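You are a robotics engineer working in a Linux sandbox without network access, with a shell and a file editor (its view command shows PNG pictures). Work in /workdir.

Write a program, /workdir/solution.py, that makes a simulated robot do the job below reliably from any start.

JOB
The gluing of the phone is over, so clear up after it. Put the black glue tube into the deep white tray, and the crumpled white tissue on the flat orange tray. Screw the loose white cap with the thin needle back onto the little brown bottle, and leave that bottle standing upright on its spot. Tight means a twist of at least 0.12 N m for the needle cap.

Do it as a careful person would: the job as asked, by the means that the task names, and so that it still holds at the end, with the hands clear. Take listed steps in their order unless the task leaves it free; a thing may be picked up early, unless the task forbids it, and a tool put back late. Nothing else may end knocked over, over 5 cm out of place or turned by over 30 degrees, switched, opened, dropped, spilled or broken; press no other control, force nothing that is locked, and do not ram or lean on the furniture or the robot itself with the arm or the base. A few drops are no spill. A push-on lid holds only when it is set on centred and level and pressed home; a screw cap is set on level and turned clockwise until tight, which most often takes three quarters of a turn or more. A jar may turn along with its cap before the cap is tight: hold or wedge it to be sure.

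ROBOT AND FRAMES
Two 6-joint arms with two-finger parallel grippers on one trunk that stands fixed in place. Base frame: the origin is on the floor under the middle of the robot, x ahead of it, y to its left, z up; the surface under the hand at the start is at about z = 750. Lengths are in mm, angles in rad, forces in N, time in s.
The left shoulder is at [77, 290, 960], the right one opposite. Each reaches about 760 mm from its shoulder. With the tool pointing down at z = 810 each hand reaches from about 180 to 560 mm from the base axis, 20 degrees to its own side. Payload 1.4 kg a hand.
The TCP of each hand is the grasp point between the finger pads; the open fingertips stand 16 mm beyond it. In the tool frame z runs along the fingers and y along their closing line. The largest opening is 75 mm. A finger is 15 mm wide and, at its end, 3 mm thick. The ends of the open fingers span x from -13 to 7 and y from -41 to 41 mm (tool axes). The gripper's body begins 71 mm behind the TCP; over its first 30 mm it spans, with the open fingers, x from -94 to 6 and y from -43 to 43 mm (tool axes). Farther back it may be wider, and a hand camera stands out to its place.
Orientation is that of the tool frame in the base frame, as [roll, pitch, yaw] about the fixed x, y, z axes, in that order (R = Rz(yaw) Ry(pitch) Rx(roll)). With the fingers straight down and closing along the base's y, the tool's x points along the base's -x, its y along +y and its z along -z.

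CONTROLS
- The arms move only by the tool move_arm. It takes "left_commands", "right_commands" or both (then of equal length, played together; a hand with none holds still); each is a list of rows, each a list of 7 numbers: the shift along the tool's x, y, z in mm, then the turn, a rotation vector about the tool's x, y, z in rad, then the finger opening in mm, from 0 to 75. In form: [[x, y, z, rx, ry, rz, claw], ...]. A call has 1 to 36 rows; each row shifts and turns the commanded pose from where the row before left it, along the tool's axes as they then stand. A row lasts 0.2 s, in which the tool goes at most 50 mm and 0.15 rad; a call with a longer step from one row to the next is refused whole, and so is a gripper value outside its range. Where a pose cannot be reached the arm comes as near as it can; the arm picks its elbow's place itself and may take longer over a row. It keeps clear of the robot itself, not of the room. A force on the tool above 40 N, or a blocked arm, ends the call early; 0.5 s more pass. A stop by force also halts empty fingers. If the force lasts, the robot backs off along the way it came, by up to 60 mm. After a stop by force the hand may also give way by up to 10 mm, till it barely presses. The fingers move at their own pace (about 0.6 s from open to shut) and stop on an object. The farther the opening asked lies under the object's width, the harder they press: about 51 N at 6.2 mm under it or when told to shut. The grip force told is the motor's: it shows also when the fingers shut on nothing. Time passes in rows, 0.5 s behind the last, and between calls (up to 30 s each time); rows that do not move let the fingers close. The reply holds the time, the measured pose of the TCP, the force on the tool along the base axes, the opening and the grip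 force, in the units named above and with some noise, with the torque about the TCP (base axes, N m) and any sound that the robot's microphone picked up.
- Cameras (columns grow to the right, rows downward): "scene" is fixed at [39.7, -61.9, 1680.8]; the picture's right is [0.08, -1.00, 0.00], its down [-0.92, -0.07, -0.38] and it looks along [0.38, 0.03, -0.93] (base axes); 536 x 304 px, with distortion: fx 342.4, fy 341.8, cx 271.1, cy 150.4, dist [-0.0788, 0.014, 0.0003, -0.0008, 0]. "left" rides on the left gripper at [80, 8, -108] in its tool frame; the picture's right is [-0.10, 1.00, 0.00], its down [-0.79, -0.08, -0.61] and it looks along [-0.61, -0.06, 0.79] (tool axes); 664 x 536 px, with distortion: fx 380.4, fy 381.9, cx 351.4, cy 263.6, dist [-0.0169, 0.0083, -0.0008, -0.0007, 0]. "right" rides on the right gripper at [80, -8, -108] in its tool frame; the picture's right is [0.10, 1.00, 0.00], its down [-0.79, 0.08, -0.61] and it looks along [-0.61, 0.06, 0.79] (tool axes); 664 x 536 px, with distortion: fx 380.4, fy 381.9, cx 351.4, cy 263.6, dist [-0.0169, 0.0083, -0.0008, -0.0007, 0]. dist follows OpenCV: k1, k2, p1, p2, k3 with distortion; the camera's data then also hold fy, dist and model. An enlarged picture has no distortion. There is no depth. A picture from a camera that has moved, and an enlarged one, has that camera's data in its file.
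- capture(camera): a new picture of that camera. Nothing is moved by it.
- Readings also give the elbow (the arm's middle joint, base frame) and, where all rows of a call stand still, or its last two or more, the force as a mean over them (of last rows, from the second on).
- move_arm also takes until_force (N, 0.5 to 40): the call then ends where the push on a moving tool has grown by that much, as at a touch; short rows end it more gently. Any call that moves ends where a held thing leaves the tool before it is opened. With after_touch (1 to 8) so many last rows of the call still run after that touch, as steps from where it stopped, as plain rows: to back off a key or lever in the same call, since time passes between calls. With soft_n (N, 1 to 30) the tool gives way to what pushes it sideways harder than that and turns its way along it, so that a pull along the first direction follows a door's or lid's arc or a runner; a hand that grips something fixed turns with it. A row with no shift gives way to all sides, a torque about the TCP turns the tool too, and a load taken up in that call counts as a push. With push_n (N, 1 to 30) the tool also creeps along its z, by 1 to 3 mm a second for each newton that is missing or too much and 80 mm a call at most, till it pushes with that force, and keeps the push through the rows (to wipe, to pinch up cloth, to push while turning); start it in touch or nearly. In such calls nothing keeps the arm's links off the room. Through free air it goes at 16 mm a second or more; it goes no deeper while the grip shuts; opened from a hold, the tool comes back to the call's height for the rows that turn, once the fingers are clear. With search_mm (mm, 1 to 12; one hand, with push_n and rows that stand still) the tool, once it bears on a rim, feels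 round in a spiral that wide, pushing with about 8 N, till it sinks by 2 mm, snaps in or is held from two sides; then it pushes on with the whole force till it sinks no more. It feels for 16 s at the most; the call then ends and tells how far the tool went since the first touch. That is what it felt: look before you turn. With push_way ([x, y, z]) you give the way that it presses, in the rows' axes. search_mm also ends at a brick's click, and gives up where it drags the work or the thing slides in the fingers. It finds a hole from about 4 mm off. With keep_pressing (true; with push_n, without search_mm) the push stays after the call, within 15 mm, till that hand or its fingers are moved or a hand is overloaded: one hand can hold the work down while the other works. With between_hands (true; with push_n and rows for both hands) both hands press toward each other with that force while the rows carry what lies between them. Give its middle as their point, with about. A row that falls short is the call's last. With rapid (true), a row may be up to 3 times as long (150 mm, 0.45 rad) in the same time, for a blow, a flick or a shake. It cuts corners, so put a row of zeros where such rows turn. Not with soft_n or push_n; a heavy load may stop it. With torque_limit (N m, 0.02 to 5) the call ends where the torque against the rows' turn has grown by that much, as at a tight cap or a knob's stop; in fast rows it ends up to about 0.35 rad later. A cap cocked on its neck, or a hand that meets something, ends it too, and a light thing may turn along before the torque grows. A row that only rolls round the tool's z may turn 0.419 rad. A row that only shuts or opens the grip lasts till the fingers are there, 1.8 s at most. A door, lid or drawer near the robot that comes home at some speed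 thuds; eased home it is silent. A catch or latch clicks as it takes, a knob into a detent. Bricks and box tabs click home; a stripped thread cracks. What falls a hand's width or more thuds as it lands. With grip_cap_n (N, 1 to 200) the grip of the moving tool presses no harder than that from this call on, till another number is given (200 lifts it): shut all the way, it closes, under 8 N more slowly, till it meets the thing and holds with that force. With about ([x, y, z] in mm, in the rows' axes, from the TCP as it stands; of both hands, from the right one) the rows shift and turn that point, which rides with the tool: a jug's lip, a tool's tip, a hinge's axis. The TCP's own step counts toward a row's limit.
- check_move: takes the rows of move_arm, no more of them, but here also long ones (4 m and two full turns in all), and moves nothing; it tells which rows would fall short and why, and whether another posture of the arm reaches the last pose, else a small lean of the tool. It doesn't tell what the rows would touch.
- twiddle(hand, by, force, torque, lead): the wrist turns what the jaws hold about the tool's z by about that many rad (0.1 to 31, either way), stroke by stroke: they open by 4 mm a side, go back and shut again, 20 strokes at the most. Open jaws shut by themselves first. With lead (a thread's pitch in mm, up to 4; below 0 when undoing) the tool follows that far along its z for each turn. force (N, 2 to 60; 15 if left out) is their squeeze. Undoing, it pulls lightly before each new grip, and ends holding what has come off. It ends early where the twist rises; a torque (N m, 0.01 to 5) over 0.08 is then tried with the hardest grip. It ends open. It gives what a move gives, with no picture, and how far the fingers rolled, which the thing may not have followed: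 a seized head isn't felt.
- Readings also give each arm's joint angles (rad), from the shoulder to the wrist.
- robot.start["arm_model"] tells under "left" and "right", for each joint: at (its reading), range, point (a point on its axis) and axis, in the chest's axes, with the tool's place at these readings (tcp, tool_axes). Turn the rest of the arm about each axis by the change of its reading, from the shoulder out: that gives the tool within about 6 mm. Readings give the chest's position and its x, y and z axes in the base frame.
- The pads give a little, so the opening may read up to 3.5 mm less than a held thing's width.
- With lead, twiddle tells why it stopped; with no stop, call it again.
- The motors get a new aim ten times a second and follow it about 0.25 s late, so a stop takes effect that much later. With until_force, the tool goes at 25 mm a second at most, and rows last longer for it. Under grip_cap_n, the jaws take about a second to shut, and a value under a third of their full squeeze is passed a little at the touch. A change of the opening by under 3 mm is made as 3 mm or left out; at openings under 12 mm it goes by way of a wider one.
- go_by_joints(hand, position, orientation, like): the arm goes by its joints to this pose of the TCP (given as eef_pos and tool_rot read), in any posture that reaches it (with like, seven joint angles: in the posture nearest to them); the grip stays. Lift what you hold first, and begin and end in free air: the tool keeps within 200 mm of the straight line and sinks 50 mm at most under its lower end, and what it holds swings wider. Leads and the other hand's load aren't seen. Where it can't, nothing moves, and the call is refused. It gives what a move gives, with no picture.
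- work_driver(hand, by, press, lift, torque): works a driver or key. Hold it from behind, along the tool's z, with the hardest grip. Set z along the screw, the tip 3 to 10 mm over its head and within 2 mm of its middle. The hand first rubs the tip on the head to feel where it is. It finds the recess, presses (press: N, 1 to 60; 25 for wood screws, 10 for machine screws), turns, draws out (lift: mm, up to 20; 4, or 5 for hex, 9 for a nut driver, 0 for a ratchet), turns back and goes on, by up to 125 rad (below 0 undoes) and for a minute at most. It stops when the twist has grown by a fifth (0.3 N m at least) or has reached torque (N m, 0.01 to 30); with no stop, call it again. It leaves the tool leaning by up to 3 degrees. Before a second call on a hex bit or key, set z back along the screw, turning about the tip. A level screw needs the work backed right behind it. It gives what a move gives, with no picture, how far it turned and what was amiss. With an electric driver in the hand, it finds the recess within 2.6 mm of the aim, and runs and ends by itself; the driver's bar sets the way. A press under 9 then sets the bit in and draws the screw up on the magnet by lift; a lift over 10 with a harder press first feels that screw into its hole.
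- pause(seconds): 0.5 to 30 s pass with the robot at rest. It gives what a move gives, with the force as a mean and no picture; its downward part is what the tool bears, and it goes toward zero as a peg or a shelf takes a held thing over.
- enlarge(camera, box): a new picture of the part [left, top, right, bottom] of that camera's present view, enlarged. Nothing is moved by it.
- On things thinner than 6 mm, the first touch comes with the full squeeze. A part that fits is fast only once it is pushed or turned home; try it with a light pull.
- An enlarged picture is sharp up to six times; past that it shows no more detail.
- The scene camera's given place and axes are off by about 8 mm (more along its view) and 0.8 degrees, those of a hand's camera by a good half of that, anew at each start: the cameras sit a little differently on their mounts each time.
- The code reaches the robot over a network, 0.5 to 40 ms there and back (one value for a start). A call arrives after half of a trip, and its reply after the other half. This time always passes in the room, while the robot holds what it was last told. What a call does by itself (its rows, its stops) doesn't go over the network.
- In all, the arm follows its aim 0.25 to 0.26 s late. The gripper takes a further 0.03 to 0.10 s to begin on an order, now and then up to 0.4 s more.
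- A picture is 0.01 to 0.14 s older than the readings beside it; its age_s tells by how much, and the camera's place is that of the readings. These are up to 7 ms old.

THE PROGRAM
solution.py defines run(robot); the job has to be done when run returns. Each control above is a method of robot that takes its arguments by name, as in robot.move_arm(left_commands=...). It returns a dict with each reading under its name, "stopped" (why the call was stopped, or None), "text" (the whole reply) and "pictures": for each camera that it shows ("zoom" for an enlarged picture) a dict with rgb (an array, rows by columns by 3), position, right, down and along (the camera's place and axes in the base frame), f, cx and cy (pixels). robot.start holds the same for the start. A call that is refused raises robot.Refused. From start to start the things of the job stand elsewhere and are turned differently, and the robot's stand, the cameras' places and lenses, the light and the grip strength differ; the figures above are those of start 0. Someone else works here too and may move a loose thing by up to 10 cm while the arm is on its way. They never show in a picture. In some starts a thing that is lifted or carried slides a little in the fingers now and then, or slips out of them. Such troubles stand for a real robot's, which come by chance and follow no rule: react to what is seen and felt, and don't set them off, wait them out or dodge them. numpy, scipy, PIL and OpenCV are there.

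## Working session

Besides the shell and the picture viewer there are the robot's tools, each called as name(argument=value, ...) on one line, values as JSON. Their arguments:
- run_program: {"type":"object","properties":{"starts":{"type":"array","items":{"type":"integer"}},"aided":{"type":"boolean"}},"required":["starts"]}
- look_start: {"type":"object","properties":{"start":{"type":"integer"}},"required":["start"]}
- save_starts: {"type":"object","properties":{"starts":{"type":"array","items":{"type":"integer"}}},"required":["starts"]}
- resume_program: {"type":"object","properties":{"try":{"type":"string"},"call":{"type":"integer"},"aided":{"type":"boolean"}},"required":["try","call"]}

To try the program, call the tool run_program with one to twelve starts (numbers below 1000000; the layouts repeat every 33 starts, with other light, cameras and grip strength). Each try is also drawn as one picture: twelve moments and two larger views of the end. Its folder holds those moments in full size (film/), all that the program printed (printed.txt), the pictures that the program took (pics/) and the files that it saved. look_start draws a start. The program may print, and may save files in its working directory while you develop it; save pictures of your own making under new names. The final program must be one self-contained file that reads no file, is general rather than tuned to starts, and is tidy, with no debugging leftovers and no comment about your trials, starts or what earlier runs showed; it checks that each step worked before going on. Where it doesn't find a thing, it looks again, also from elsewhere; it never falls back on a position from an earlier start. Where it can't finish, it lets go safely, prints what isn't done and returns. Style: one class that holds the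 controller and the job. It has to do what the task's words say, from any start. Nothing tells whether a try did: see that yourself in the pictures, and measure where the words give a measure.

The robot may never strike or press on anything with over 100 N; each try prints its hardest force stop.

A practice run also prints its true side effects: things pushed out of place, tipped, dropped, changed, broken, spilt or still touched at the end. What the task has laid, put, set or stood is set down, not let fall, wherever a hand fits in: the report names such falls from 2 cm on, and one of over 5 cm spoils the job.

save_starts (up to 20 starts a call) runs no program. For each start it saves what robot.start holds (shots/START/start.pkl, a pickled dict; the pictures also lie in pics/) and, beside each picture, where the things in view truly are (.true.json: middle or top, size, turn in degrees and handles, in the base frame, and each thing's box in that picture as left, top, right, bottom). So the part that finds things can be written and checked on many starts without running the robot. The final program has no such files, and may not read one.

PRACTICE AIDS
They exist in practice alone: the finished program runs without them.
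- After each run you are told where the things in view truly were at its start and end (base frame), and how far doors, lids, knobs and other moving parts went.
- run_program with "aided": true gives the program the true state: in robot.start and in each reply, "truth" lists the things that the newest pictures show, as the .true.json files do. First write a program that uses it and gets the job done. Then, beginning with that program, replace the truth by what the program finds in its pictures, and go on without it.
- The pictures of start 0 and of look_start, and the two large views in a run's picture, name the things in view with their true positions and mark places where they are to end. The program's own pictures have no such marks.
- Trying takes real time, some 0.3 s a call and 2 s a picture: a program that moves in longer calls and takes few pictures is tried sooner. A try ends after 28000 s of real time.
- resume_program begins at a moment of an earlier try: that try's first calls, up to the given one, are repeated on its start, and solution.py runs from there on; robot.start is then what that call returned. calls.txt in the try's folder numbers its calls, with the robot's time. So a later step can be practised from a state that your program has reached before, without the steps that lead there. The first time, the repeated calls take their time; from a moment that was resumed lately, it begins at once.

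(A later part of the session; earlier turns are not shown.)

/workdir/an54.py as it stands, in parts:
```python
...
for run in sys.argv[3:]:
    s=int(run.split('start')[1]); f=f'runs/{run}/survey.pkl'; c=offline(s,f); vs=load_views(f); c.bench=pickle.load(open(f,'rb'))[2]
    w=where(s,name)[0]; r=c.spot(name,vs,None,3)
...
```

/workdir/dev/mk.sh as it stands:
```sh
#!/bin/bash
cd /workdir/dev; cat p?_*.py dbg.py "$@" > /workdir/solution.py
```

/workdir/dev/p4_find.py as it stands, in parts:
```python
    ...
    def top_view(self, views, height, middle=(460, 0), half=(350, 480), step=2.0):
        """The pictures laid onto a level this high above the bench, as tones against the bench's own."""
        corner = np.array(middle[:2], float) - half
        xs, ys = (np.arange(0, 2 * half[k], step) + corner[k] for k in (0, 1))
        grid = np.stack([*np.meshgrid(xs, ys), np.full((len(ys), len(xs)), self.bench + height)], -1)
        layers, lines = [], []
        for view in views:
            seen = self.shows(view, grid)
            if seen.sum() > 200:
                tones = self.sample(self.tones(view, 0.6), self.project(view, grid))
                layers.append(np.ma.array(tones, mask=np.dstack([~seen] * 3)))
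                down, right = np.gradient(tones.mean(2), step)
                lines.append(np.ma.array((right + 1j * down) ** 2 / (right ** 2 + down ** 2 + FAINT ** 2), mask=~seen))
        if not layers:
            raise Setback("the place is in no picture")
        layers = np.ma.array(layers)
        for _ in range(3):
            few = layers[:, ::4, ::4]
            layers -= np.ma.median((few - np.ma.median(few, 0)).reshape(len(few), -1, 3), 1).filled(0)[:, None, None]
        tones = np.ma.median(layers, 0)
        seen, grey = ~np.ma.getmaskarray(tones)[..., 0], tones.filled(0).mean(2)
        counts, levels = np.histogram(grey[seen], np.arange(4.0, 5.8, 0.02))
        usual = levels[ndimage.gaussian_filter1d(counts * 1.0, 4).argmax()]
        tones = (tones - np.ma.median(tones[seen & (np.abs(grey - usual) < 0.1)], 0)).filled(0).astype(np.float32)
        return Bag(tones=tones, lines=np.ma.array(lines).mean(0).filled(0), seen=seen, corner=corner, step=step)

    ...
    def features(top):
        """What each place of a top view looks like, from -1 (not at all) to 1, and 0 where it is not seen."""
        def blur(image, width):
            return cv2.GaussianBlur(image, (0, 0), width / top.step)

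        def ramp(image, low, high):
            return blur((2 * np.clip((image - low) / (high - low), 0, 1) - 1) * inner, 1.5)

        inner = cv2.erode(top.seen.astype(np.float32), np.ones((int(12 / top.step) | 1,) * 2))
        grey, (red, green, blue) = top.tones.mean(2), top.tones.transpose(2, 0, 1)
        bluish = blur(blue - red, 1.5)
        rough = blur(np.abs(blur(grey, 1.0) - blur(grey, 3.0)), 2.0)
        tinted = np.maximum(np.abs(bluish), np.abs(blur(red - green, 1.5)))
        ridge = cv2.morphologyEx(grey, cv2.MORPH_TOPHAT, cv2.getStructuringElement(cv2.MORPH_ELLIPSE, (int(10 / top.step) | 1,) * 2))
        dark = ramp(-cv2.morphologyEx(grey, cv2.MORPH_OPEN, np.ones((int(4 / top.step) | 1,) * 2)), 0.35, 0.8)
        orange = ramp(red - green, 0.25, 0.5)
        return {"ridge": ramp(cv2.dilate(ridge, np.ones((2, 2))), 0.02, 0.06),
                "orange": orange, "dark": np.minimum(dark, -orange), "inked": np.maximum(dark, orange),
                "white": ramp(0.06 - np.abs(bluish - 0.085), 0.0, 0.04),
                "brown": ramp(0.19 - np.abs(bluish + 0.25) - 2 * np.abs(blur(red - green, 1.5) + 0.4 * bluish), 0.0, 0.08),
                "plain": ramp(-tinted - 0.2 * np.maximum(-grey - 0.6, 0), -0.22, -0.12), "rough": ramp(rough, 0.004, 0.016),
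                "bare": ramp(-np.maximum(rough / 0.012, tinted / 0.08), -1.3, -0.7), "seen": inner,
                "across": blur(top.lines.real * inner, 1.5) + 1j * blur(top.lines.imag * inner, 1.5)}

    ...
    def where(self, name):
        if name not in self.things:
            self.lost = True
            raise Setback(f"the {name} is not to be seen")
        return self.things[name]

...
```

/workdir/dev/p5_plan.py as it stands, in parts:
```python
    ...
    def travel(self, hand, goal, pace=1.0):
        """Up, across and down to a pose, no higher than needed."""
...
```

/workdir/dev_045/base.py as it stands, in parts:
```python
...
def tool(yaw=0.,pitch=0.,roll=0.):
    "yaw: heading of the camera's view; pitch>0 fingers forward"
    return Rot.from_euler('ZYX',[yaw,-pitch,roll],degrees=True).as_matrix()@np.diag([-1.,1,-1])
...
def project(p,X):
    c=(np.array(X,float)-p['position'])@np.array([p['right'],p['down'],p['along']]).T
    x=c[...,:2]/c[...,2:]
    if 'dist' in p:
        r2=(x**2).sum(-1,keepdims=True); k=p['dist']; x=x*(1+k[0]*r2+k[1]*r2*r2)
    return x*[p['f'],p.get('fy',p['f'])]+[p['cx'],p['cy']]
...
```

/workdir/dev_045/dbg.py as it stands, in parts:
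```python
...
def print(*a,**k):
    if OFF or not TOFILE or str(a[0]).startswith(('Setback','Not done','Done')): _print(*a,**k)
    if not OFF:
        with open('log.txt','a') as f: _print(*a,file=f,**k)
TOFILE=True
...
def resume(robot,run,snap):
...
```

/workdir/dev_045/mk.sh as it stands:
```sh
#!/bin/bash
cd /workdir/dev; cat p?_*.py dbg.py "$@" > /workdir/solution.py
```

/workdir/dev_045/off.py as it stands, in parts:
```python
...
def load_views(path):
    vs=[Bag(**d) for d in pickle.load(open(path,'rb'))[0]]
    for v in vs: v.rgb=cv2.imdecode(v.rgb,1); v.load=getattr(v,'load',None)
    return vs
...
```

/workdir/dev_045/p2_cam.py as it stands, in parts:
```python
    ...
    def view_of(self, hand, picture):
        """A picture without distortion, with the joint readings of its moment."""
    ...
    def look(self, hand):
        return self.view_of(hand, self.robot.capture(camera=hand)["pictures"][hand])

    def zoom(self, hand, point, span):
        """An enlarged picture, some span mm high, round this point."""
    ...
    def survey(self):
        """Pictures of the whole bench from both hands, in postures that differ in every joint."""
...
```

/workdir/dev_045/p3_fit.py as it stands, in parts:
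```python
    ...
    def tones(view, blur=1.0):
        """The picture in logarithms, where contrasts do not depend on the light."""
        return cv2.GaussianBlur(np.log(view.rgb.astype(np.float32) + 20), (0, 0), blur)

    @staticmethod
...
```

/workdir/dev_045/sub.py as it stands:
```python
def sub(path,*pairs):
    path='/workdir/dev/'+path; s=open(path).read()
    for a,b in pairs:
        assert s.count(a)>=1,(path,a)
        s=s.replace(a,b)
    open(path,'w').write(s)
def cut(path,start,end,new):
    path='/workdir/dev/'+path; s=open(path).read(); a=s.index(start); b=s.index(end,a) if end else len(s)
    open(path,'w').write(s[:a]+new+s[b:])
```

View /workdir/s.png

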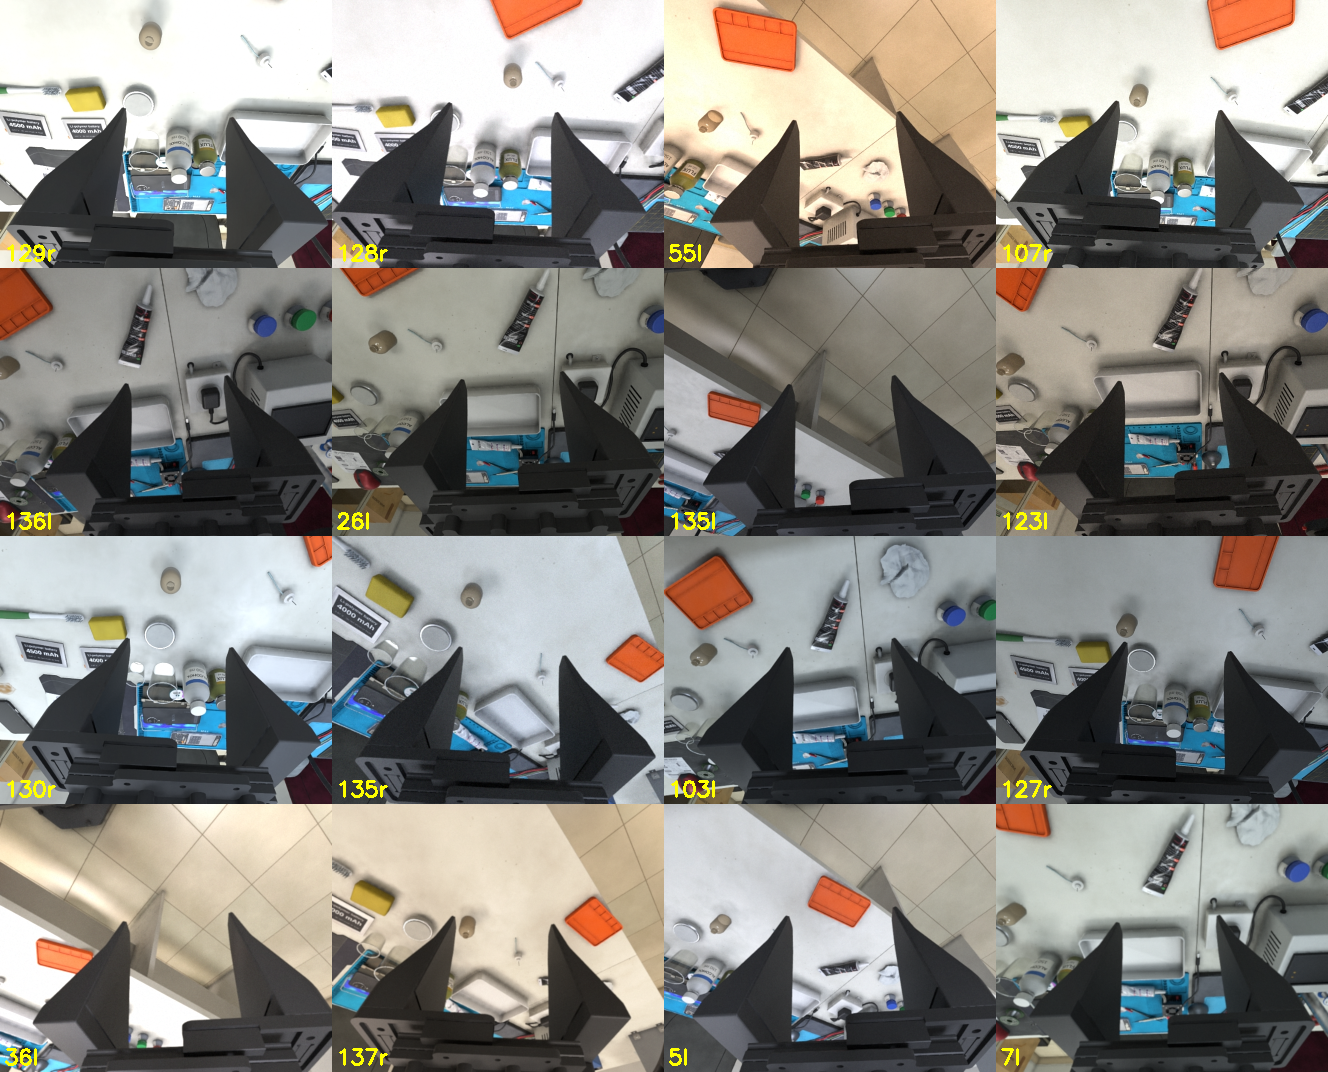

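```bash
cd /workdir && python - <<'E'
exec(open('dev/sub.py').read())
sub('p3_fit.py',('''        """The picture in logarithms, where contrasts do not depend on the light."""
        return cv2.GaussianBlur(np.log(view.rgb.astype(np.float32) + 20), (0, 0), blur)
''','''        """The picture in logarithms, where contrasts do not depend on the light. Burnt-out parts get their fringe's hue."""
        tones, burnt = np.log(view.rgb.astype(np.float32) + 20), view.rgb > 249
        distance = cv2.distanceTransform(1 - burnt.any(2).astype(np.uint8), cv2.DIST_L1, 3)
        fringe = tones[(distance > 1) & (distance < 6)]
        fringe = fringe[np.ptp(fringe, axis=1) < 0.45]
        if len(fringe):
            hue = np.median(fringe - fringe[:, 1:2], 0)
            tones = np.where(burnt, (tones - hue).max(2, keepdims=True) + hue, tones)
        return cv2.GaussianBlur(tones, (0, 0), blur)
'''))
sub('p4_find.py',('''        return Bag(tones=tones, lines=np.ma.array(lines).mean(0).filled(0), seen=seen, corner=corner, step=step)''',
'''        lines = np.ma.array(lines)
        return Bag(tones=tones, lines=lines.mean(0).filled(0), edges=np.abs(lines).mean(0).filled(0), seen=seen, corner=corner, step=step)'''),
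('''                "white": ramp(''','''                "crumpled": np.minimum(ramp(blur(top.edges, 2.5), 0.15, 0.45), pale), "pale": pale,
                "white": ramp('''),
('''        orange = ramp(red - green, 0.25, 0.5)
''','''        orange, pale = ramp(red - green, 0.25, 0.5), ramp(-np.abs(bluish - 0.05) - 0.3 * np.maximum(-grey - 0.45, 0), -0.16, -0.1)
'''))
E
cat >> dev/off.py <<'E'
def burn(vs,gain,cast=1.0):
    out=[]
    for v in vs:
        w=Bag(**vars(v)); b=np.percentile(v.rgb[:260].reshape(-1,3),75,axis=0)
        w.rgb=np.clip(v.rgb*(255*gain/b[1]*np.array([cast**.5,1,cast**-.5])*np.array([b[1]/b[0],1,b[1]/b[2]])),0,255).astype(np.uint8); out.append(w)
    return out
E
sed -i 's/vs=load_views(f); c.bench/vs=load_views(f); vs=burn(vs,*eval(os.environ["B"])) if "B" in os.environ else vs; c.bench/' an54.py
python an54.py 1 white,crumpled,white 047_start55 047_start36 047_start13 047_start4 047_start8 047_start9 045_start5 045_start23 && cp s.png s1.png; B=1.15,1.15 python an54.py 1 white,crumpled,white 047_start55 047_start36 047_start13 047_start4 047_start8 047_start9 045_start5 045_start23; python -c "
import cv2,numpy as np
cv2.imwrite('s.png',np.vstack([cv2.imread('s1.png'),cv2.imread('s.png')]))"
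```

```text
047_start55 true -9.00 other ['0.58 [ 376. -351.]'] in -0.05 0.004 0.021 out 0.03 -0.050 0.034
047_start36 true 0.49 other ['0.38 [569. 122.]'] in 0.02 0.010 -0.003 out 0.02 0.006 -0.002
047_start13 true 0.84 other ['0.50 [ 396. -343.]'] in -0.05 0.067 -0.027 out -0.00 0.003 -0.003
047_start4 true 0.92 other ['0.38 [ 683. -186.]'] in -0.05 0.068 -0.026 out -0.02 0.005 -0.003
047_start8 true 0.85 other ['0.38 [382.  37.]'] in -0.11 0.065 -0.021 out -0.04 -0.002 0.003
047_start9 true 0.83 other ['0.53 [ 511. -318.]'] in -0.14 0.062 -0.019 out -0.06 -0.006 0.006
045_start5 true 0.67 other ['0.52 [ 408. -339.]'] in -0.03 0.055 -0.024 out 0.03 -0.000 -0.001
045_start23 true 0.83 other ['0.51 [661.  42.]'] in -0.07 0.071 -0.026 out -0.02 0.009 -0.004
047_start55 true -9.00 other ['0.36 [564.  93.]'] in -0.00 -0.008 0.009 out 0.00 -0.009 0.008
047_start36 true -9.00 other ['0.37 [568. 118.]'] in 0.00 -0.001 -0.002 out 0.00 -0.001 -0.000
047_start13 true -9.00 other ['0.44 [577. 117.]'] in -0.00 -0.001 0.001 out 0.00 -0.002 0.001
047_start4 true -9.00 other ['0.36 [ 610. -366.]'] in -0.00 -0.000 0.000 out -0.00 -0.001 0.000
047_start8 true -9.00 other ['0.31 [675. 323.]'] in -0.00 0.002 0.003 out -0.00 0.001 0.001
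047_start9 true -9.00 other ['0.42 [ 512. -312.]'] in -0.05 0.003 -0.000 out -0.01 -0.001 0.000
045_start5 true -9.00 other ['0.49 [ 407. -340.]'] in -0.00 0.000 -0.000 out 0.00 0.000 -0.001
045_start23 true -9.00 other ['0.47 [661.  44.]'] in -0.00 0.001 -0.000 out -0.00 0.000 -0.000
```

View /workdir/s.png

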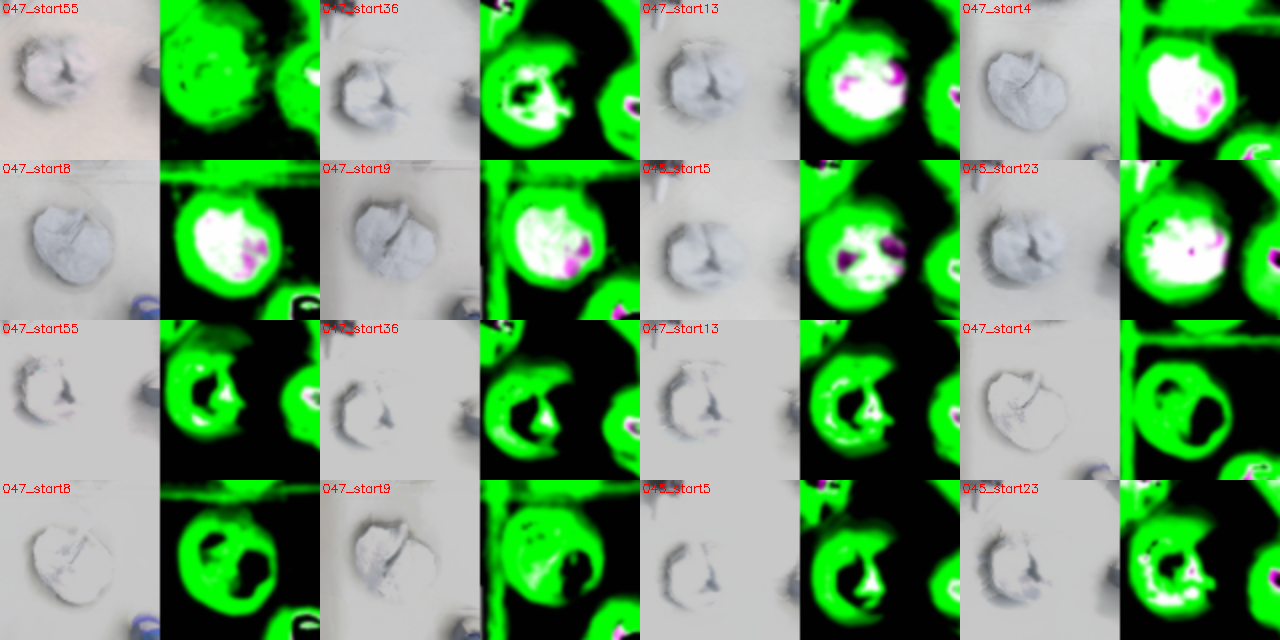

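```bash
cd /workdir && cat > an57.py <<'E'
exec(open('/workdir/dev/off.py').read())
for run in sys.argv[1:]:
    print(run)
    for f in [f'runs/{run}/survey.pkl']+sorted(glob.glob(f'runs/{run}/look*.pkl'))[:14]+sorted(glob.glob(f'runs/{run}/f0*.pkl'))[:6]:
        o=[]
        for v in load_views(f):
            t=np.log(v.rgb.astype(np.float32)+20); b=v.rgb>249
            d=cv2.distanceTransform(1-b.any(2).astype(np.uint8),cv2.DIST_L1,3); fr=t[(d>1)&(d<6)]; fr=fr[np.ptp(fr,axis=1)<.45]
            o.append('%s m%.0f s%.2f/%.2f h%.2f'%(v.hand[0],v.rgb.mean(),b.any(2).mean(),b.all(2).mean(),np.median(fr[:,0]-fr[:,2]) if len(fr) else 9))
        print(f[-11:-4],' | '.join(o),end='\n' if len(o)>1 else ';  ')
    print()
E
python an57.py 047_start55 047_start36 047_start1
```

```text
047_start55
/survey l m154 s0.31/0.00 h0.28 | r m118 s0.00/0.00 h9.00 | l m132 s0.17/0.00 h0.28 | l m141 s0.23/0.00 h0.28 | l m120 s0.21/0.00 h0.29 | l m142 s0.25/0.00 h0.27 | l m157 s0.33/0.00 h0.32 | l m139 s0.31/0.00 h0.28 | l m152 s0.40/0.00 h0.29 | l m119 s0.23/0.00 h0.30 | l m138 s0.21/0.00 h0.27 | r m128 s0.00/0.00 h9.00 | r m95 s0.00/0.00 h9.00 | r m110 s0.00/0.00 h9.00 | r m116 s0.00/0.00 h9.00 | r m112 s0.00/0.00 h9.00 | r m121 s0.00/0.00 h9.00 | r m106 s0.00/0.00 h9.00 | r m115 s0.00/0.00 h9.00 | r m96 s0.00/0.00 h9.00
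/look01 l m156 s0.41/0.00 h0.28;  /look02 l m155 s0.28/0.00 h0.29;  /look03 l m140 s0.18/0.00 h0.29;  /look04 l m149 s0.28/0.00 h0.28;  /look05 l m153 s0.33/0.00 h0.29;  /look06 l m146 s0.33/0.00 h0.26;  /look07 l m136 s0.25/0.00 h0.27;  /look08 l m160 s0.46/0.00 h0.28;  /look09 l m156 s0.43/0.00 h0.27;  /look10 l m133 s0.17/0.00 h0.29;  look100 l m147 s0.36/0.00 h0.27;  look101 l m158 s0.47/0.00 h0.29;  look102 l m119 s0.22/0.00 h0.30;  look103 l m139 s0.20/0.00 h0.27;  55/f001 r m168 s0.00/0.00 h9.00;  55/f002 r m140 s0.00/0.00 h9.00;  55/f003 r m108 s0.00/0.00 h9.00;  55/f004 r m101 s0.00/0.00 h9.00;  55/f005 l m191 s0.00/0.00 h0.27;  55/f006 l m182 s0.00/0.00 h0.28;  
047_start36
/survey l m153 s0.15/0.07 h0.11 | r m146 s0.01/0.00 h0.05 | l m156 s0.21/0.17 h0.06 | l m155 s0.24/0.17 h0.06 | l m129 s0.20/0.10 h0.07 | l m164 s0.32/0.25 h0.05 | l m163 s0.28/0.22 h0.07 | l m160 s0.36/0.24 h0.05 | l m176 s0.49/0.39 h0.06 | l m129 s0.17/0.05 h0.08 | l m160 s0.25/0.20 h0.05 | r m141 s0.00/0.00 h-0.03 | r m111 s0.00/0.00 h0.06 | r m119 s0.00/0.00 h-0.03 | r m123 s0.00/0.00 h-0.03 | r m137 s0.00/0.00 h0.04 | r m128 s0.00/0.00 h9.00 | r m144 s0.01/0.00 h0.04 | r m145 s0.10/0.00 h0.04 | r m113 s0.00/0.00 h0.03
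/look01 l m174 s0.43/0.36 h0.06;  /look02 l m177 s0.45/0.32 h0.07;  /look03 l m164 s0.35/0.26 h0.06;  /look04 r m136 s0.00/0.00 h0.04;  /look05 r m126 s0.00/0.00 h0.33;  /look06 r m135 s0.00/0.00 h0.03;  /look07 r m145 s0.05/0.01 h0.05;  /look08 r m138 s0.00/0.00 h0.04;  /look09 r m128 s0.00/0.00 h9.00;  /look10 r m144 s0.00/0.00 h0.06;  look100 r m124 s0.00/0.00 h-0.02;  look101 r m144 s0.00/0.00 h-0.02;  look102 r m136 s0.00/0.00 h0.04;  look103 r m132 s0.00/0.00 h9.00;  36/f001 l m205 s0.00/0.00 h0.06;  36/f002 l m179 s0.00/0.00 h9.00;  36/f003 l m165 s0.00/0.00 h0.06;  36/f004 l m129 s0.00/0.00 h9.00;  36/f005 r m188 s0.00/0.00 h9.00;  36/f006 r m166 s0.00/0.00 h9.00;  
047_start1
/survey l m153 s0.16/0.09 h0.01 | r m143 s0.00/0.00 h0.06 | l m143 s0.00/0.00 h-0.03 | l m116 s0.00/0.00 h-0.03 | l m116 s0.00/0.00 h-0.01 | l m118 s0.00/0.00 h-0.04 | l m129 s0.00/0.00 h-0.04 | l m132 s0.00/0.00 h-0.04 | l m131 s0.00/0.00 h-0.04 | l m130 s0.01/0.00 h0.00 | l m114 s0.00/0.00 h-0.03 | r m162 s0.23/0.06 h0.10 | r m123 s0.01/0.00 h0.07 | r m124 s0.00/0.00 h0.05 | r m117 s0.03/0.00 h0.05 | r m151 s0.13/0.03 h0.09 | r m120 s0.00/0.00 h0.04 | r m141 s0.01/0.00 h0.07 | r m119 s0.00/0.00 h0.08 | r m116 s0.01/0.00 h0.04
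/look01 l m156 s0.02/0.01 h0.00;  /look02 l m157 s0.00/0.00 h-0.00;  /look03 l m127 s0.01/0.00 h-0.07;  /look04 l m127 s0.01/0.00 h-0.06;  /look05 l m141 s0.06/0.03 h-0.02;  /look06 l m139 s0.00/0.00 h-0.02;  /look07 l m130 s0.00/0.00 h9.00;  /look08 l m130 s0.00/0.00 h-0.04;  /look09 l m117 s0.00/0.00 h-0.03;  /look10 l m106 s0.00/0.00 h-0.04;  /look11 l m116 s0.00/0.00 h-0.01;  /look12 l m118 s0.00/0.00 h0.00;  /look13 l m133 s0.00/0.00 h-0.03;  /look14 l m135 s0.00/0.00 h-0.03;  t1/f001 r m161 s0.00/0.00 h9.00;  t1/f002 r m158 s0.00/0.00 h9.00;  t1/f003 r m127 s0.00/0.00 h9.00;  t1/f004 r m126 s0.00/0.00 h9.00;  t1/f005 r m119 s0.00/0.00 h9.00;  t1/f006 r m147 s0.00/0.00 h0.25;  
```

```bash
cd /workdir && sed -n 1,12p runs/047_start36/calls.txt; cat > dev/r4.py <<'E'
def run(robot):
    global TOFILE; TOFILE=False
    c=resume(robot,'047_start36','survey'); h='left'; w=np.array([628,280,755.]); ims=[]
    def rep(tag,v):
        def at(p):
            x,y=c.project(v,p).astype(int); q=v.rgb[max(y-3,0):y+4,max(x-3,0):x+4].reshape(-1,3)
            return np.median(q,0) if len(q) else None
        print(tag,v.rgb.shape,'mean %.0f burnt %.2f'%(v.rgb.mean(),(v.rgb>249).any(2).mean()),'f %.0f'%v.lens[0,0],at(w+[-15,0,0]),at(w+[-70,0,-12]))
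        im=np.zeros((340,340,3),np.uint8); s=cv2.resize(v.rgb,None,fx=340/max(v.rgb.shape),fy=340/max(v.rgb.shape),interpolation=cv2.INTER_AREA); im[:s.shape[0],:s.shape[1]]=s; ims.append(im)
    for k in range(2):
        if k: c.travel(h,c.tool([600,270,815],.25,.52))
        v=c.look(h); rep('whole',v)
        ys,xs=np.nonzero((v.rgb>249).any(2))
        for q in (2,10):
            box=np.percentile(np.c_[xs,ys],[q,100-q],axis=0).ravel().astype(int).tolist()
            rep(str(box),c.view_of(h,robot.enlarge(camera=h,box=box)['pictures']['zoom']))
        rep('span',c.zoom(h,w,260 if k==0 else 130))
    cv2.imwrite('all.png',np.vstack([np.hstack(ims[:4]),np.hstack(ims[4:])])[...,::-1])
E
dev/mk.sh r4.py
```

```text
1 4.0 s move_arm
2 6.9 s move_arm
3 6.9 s capture
4 8.9 s move_arm
5 8.9 s capture
6 12.1 s move_arm
7 12.1 s capture
8 15.0 s move_arm
9 15.0 s capture
10 18.8 s move_arm
11 18.8 s capture
12 21.8 s move_arm
```

```bash
cd /workdir; ls; ls dev; cat dev/r4.py; cat dev/mk.sh; wc -l dev/p?_*.py
```

```text
an1.py
an10.py
an11.py
an12.py
an13.py
an14.py
an15.py
an16.py
an17.py
an18.py
an19.py
an2.py
an20.py
an21.py
an22.py
an23.py
an24.py
an25.py
an26.py
an27.py
an28.py
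an29.py
an3.py
an30.py
an31.py
an32.py
an33.py
an34.py
an35.py
an36.py
an37.py
an38.py
an39.py
an4.py
an40.py
an41.py
an42.py
an5.py
an50.py
an51.py
an52.py
an53.py
an54.py
an55.py
an56.py
an57.py
an6.py
an7.py
an8.py
an9.py
ba.pkl
cal
capviews.pkl
dev
dev_045
expo.pkl
layouts.pkl
pics
rep.py
runs
s.png
s1.png
shots
solution.py
start0
base.py
dbg.py
e10.py
e11.py
e12.py
e13.py
e14.py
e15.py
e16.py
e17.py
e18.py
e19.py
e2.py
e20.py
e3.py
e4.py
e5.py
e6.py
e7.py
e8.py
e9.py
main.py
mk.sh
off.py
p0_head.py
p1_geom.py
p2_cam.py
p3_fit.py
p4_find.py
p5_plan.py
p6_cap.py
p7_job.py
r1.py
r2.py
r3.py
r4.py
sheet.py
sub.py
vis.py
def run(robot):
    global TOFILE; TOFILE=False
    c=resume(robot,'047_start36','survey'); h='left'; w=np.array([628,280,755.]); ims=[]
    def rep(tag,v):
        def at(p):
            x,y=c.project(v,p).astype(int); q=v.rgb[max(y-3,0):y+4,max(x-3,0):x+4].reshape(-1,3)
            return np.median(q,0) if len(q) else None
        print(tag,v.rgb.shape,'mean %.0f burnt %.2f'%(v.rgb.mean(),(v.rgb>249).any(2).mean()),'f %.0f'%v.lens[0,0],at(w+[-15,0,0]),at(w+[-70,0,-12]))
        im=np.zeros((340,340,3),np.uint8); s=cv2.resize(v.rgb,None,fx=340/max(v.rgb.shape),fy=340/max(v.rgb.shape),interpolation=cv2.INTER_AREA); im[:s.shape[0],:s.shape[1]]=s; ims.append(im)
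    for k in range(2):
        if k: c.travel(h,c.tool([600,270,815],.25,.52))
        v=c.look(h); rep('whole',v)
        ys,xs=np.nonzero((v.rgb>249).any(2))
        for q in (2,10):
            box=np.percentile(np.c_[xs,ys],[q,100-q],axis=0).ravel().astype(int).tolist()
            rep(str(box),c.view_of(h,robot.enlarge(camera=h,box=box)['pictures']['zoom']))
        rep('span',c.zoom(h,w,260 if k==0 else 130))
    cv2.imwrite('all.png',np.vstack([np.hstack(ims[:4]),np.hstack(ims[4:])])[...,::-1])
#!/bin/bash
cd /workdir/dev; cat p?_*.py dbg.py "$@" > /workdir/solution.py
  135 dev/p0_head.py
  233 dev/p1_geom.py
  195 dev/p2_cam.py
  191 dev/p3_fit.py
  168 dev/p4_find.py
  259 dev/p5_plan.py
  369 dev/p6_cap.py
   67 dev/p7_job.py
 1617 total
```

resume_program(try="047_start36", call=4, aided=true)

```text
start 36: the program ran to its end; ended at 14 s after 9 calls; force stops 0; side effects: none; picture: runs/050_start36/film.png
truly, at the start (base frame, mm): black glue tube middle [592.0, 137.0, 760.0], turned 161.0 degrees; white tray top [654.0, -38.0, 753.0], turned -139.0 degrees; crumpled tissue middle [638.0, 267.0, 758.0]; silicone parts tray middle [442.0, 196.0, 755.0], turned 65.0 degrees; needle bottle middle [337.0, -150.0, 774.0], turned -89.0 degrees; alcohol pad tin middle [424.0, -219.0, 757.0], turned 45.0 degrees; cleaning sponge middle [353.0, -283.0, 761.0]; lid middle [541.0, -220.0, 860.0], turned -135.0 degrees; needle cap middle [482.0, -6.0, 763.0], turned 48.0 degrees; alcohol bottle middle [541.0, -220.0, 806.0], turned -135.0 degrees; big plastic cup middle [503.0, -275.0, 785.0], turned 45.0 degrees; lid middle [593.0, -188.0, 831.0], turned -135.0 degrees; small plastic cup middle [458.0, -317.0, 770.0], turned 45.0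 degrees; toothbrush middle [251.0, -378.0, 758.0], turned 49.0 degrees; spare battery middle [399.0, -357.0, 752.0], turned 49.0 degrees; flux bottle middle [593.0, -188.0, 791.0], turned -135.0 degrees
truly, at the end (base frame, mm): black glue tube middle [592.0, 137.0, 760.0], turned 161.0 degrees; white tray top [654.0, -38.0, 753.0], turned -139.0 degrees; crumpled tissue middle [638.0, 267.0, 758.0]; silicone parts tray middle [442.0, 196.0, 755.0], turned 65.0 degrees; needle bottle middle [337.0, -150.0, 774.0], turned -89.0 degrees; cap of the black glue tube middle [577.0, 195.0, 766.0], turned 161.0 degrees; lid middle [750.0, 269.0, 782.0], turned 45.0 degrees; solder paste jar middle [750.0, 269.0, 767.0], turned 45.0 degrees; lid middle [792.0, 311.0, 782.0], turned 45.0 degrees; solder mask jar middle [792.0, 311.0, 767.0], turned 45.0 degrees; power supply plug middle [764.0, 120.0, 783.0], turned 45.0 degrees; toothbrush middle [251.0, -378.0, 758.0], turned 49.0 degrees; power supply mains cord middle [814.0, 134.0, 763.0]; lid middle [834.0, 353.0, 782.0], turned 45.0 degrees; tip cleaner jar middle [834.0, 353.0, 767.0], turned 45.0 degrees; spare battery middle [307.0, -442.0, 752.0], turned 40.0 degrees
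whole (536, 664, 3) mean 155 burnt 0.24 f 380 [255. 253. 255.] [255. 254. 252.]
[6, 19, 479, 380] (536, 664, 3) mean 167 burnt 0.16 f 530 [223. 222. 224.] [238. 230. 221.]
[32, 61, 420, 287] (536, 664, 3) mean 178 burnt 0.18 f 647 [224. 223. 225.] [238. 230. 221.]
span (536, 664, 3) mean 172 burnt 0.00 f 915 [204. 203. 205.] [218. 210. 203.]
whole (536, 664, 3) mean 170 burnt 0.29 f 380 [199. 198. 198.] [254. 247. 235.]
[17, 11, 656, 342] (536, 664, 3) mean 156 burnt 0.03 f 392 [172. 170. 171.] [218. 210. 201.]
[76, 44, 625, 272] (536, 664, 3) mean 155 burnt 0.00 f 457 [163. 162. 162.] [206. 199. 190.]
span (536, 664, 3) mean 176 burnt 0.06 f 745 [178. 176. 177.] [182. 181. 180.]
```

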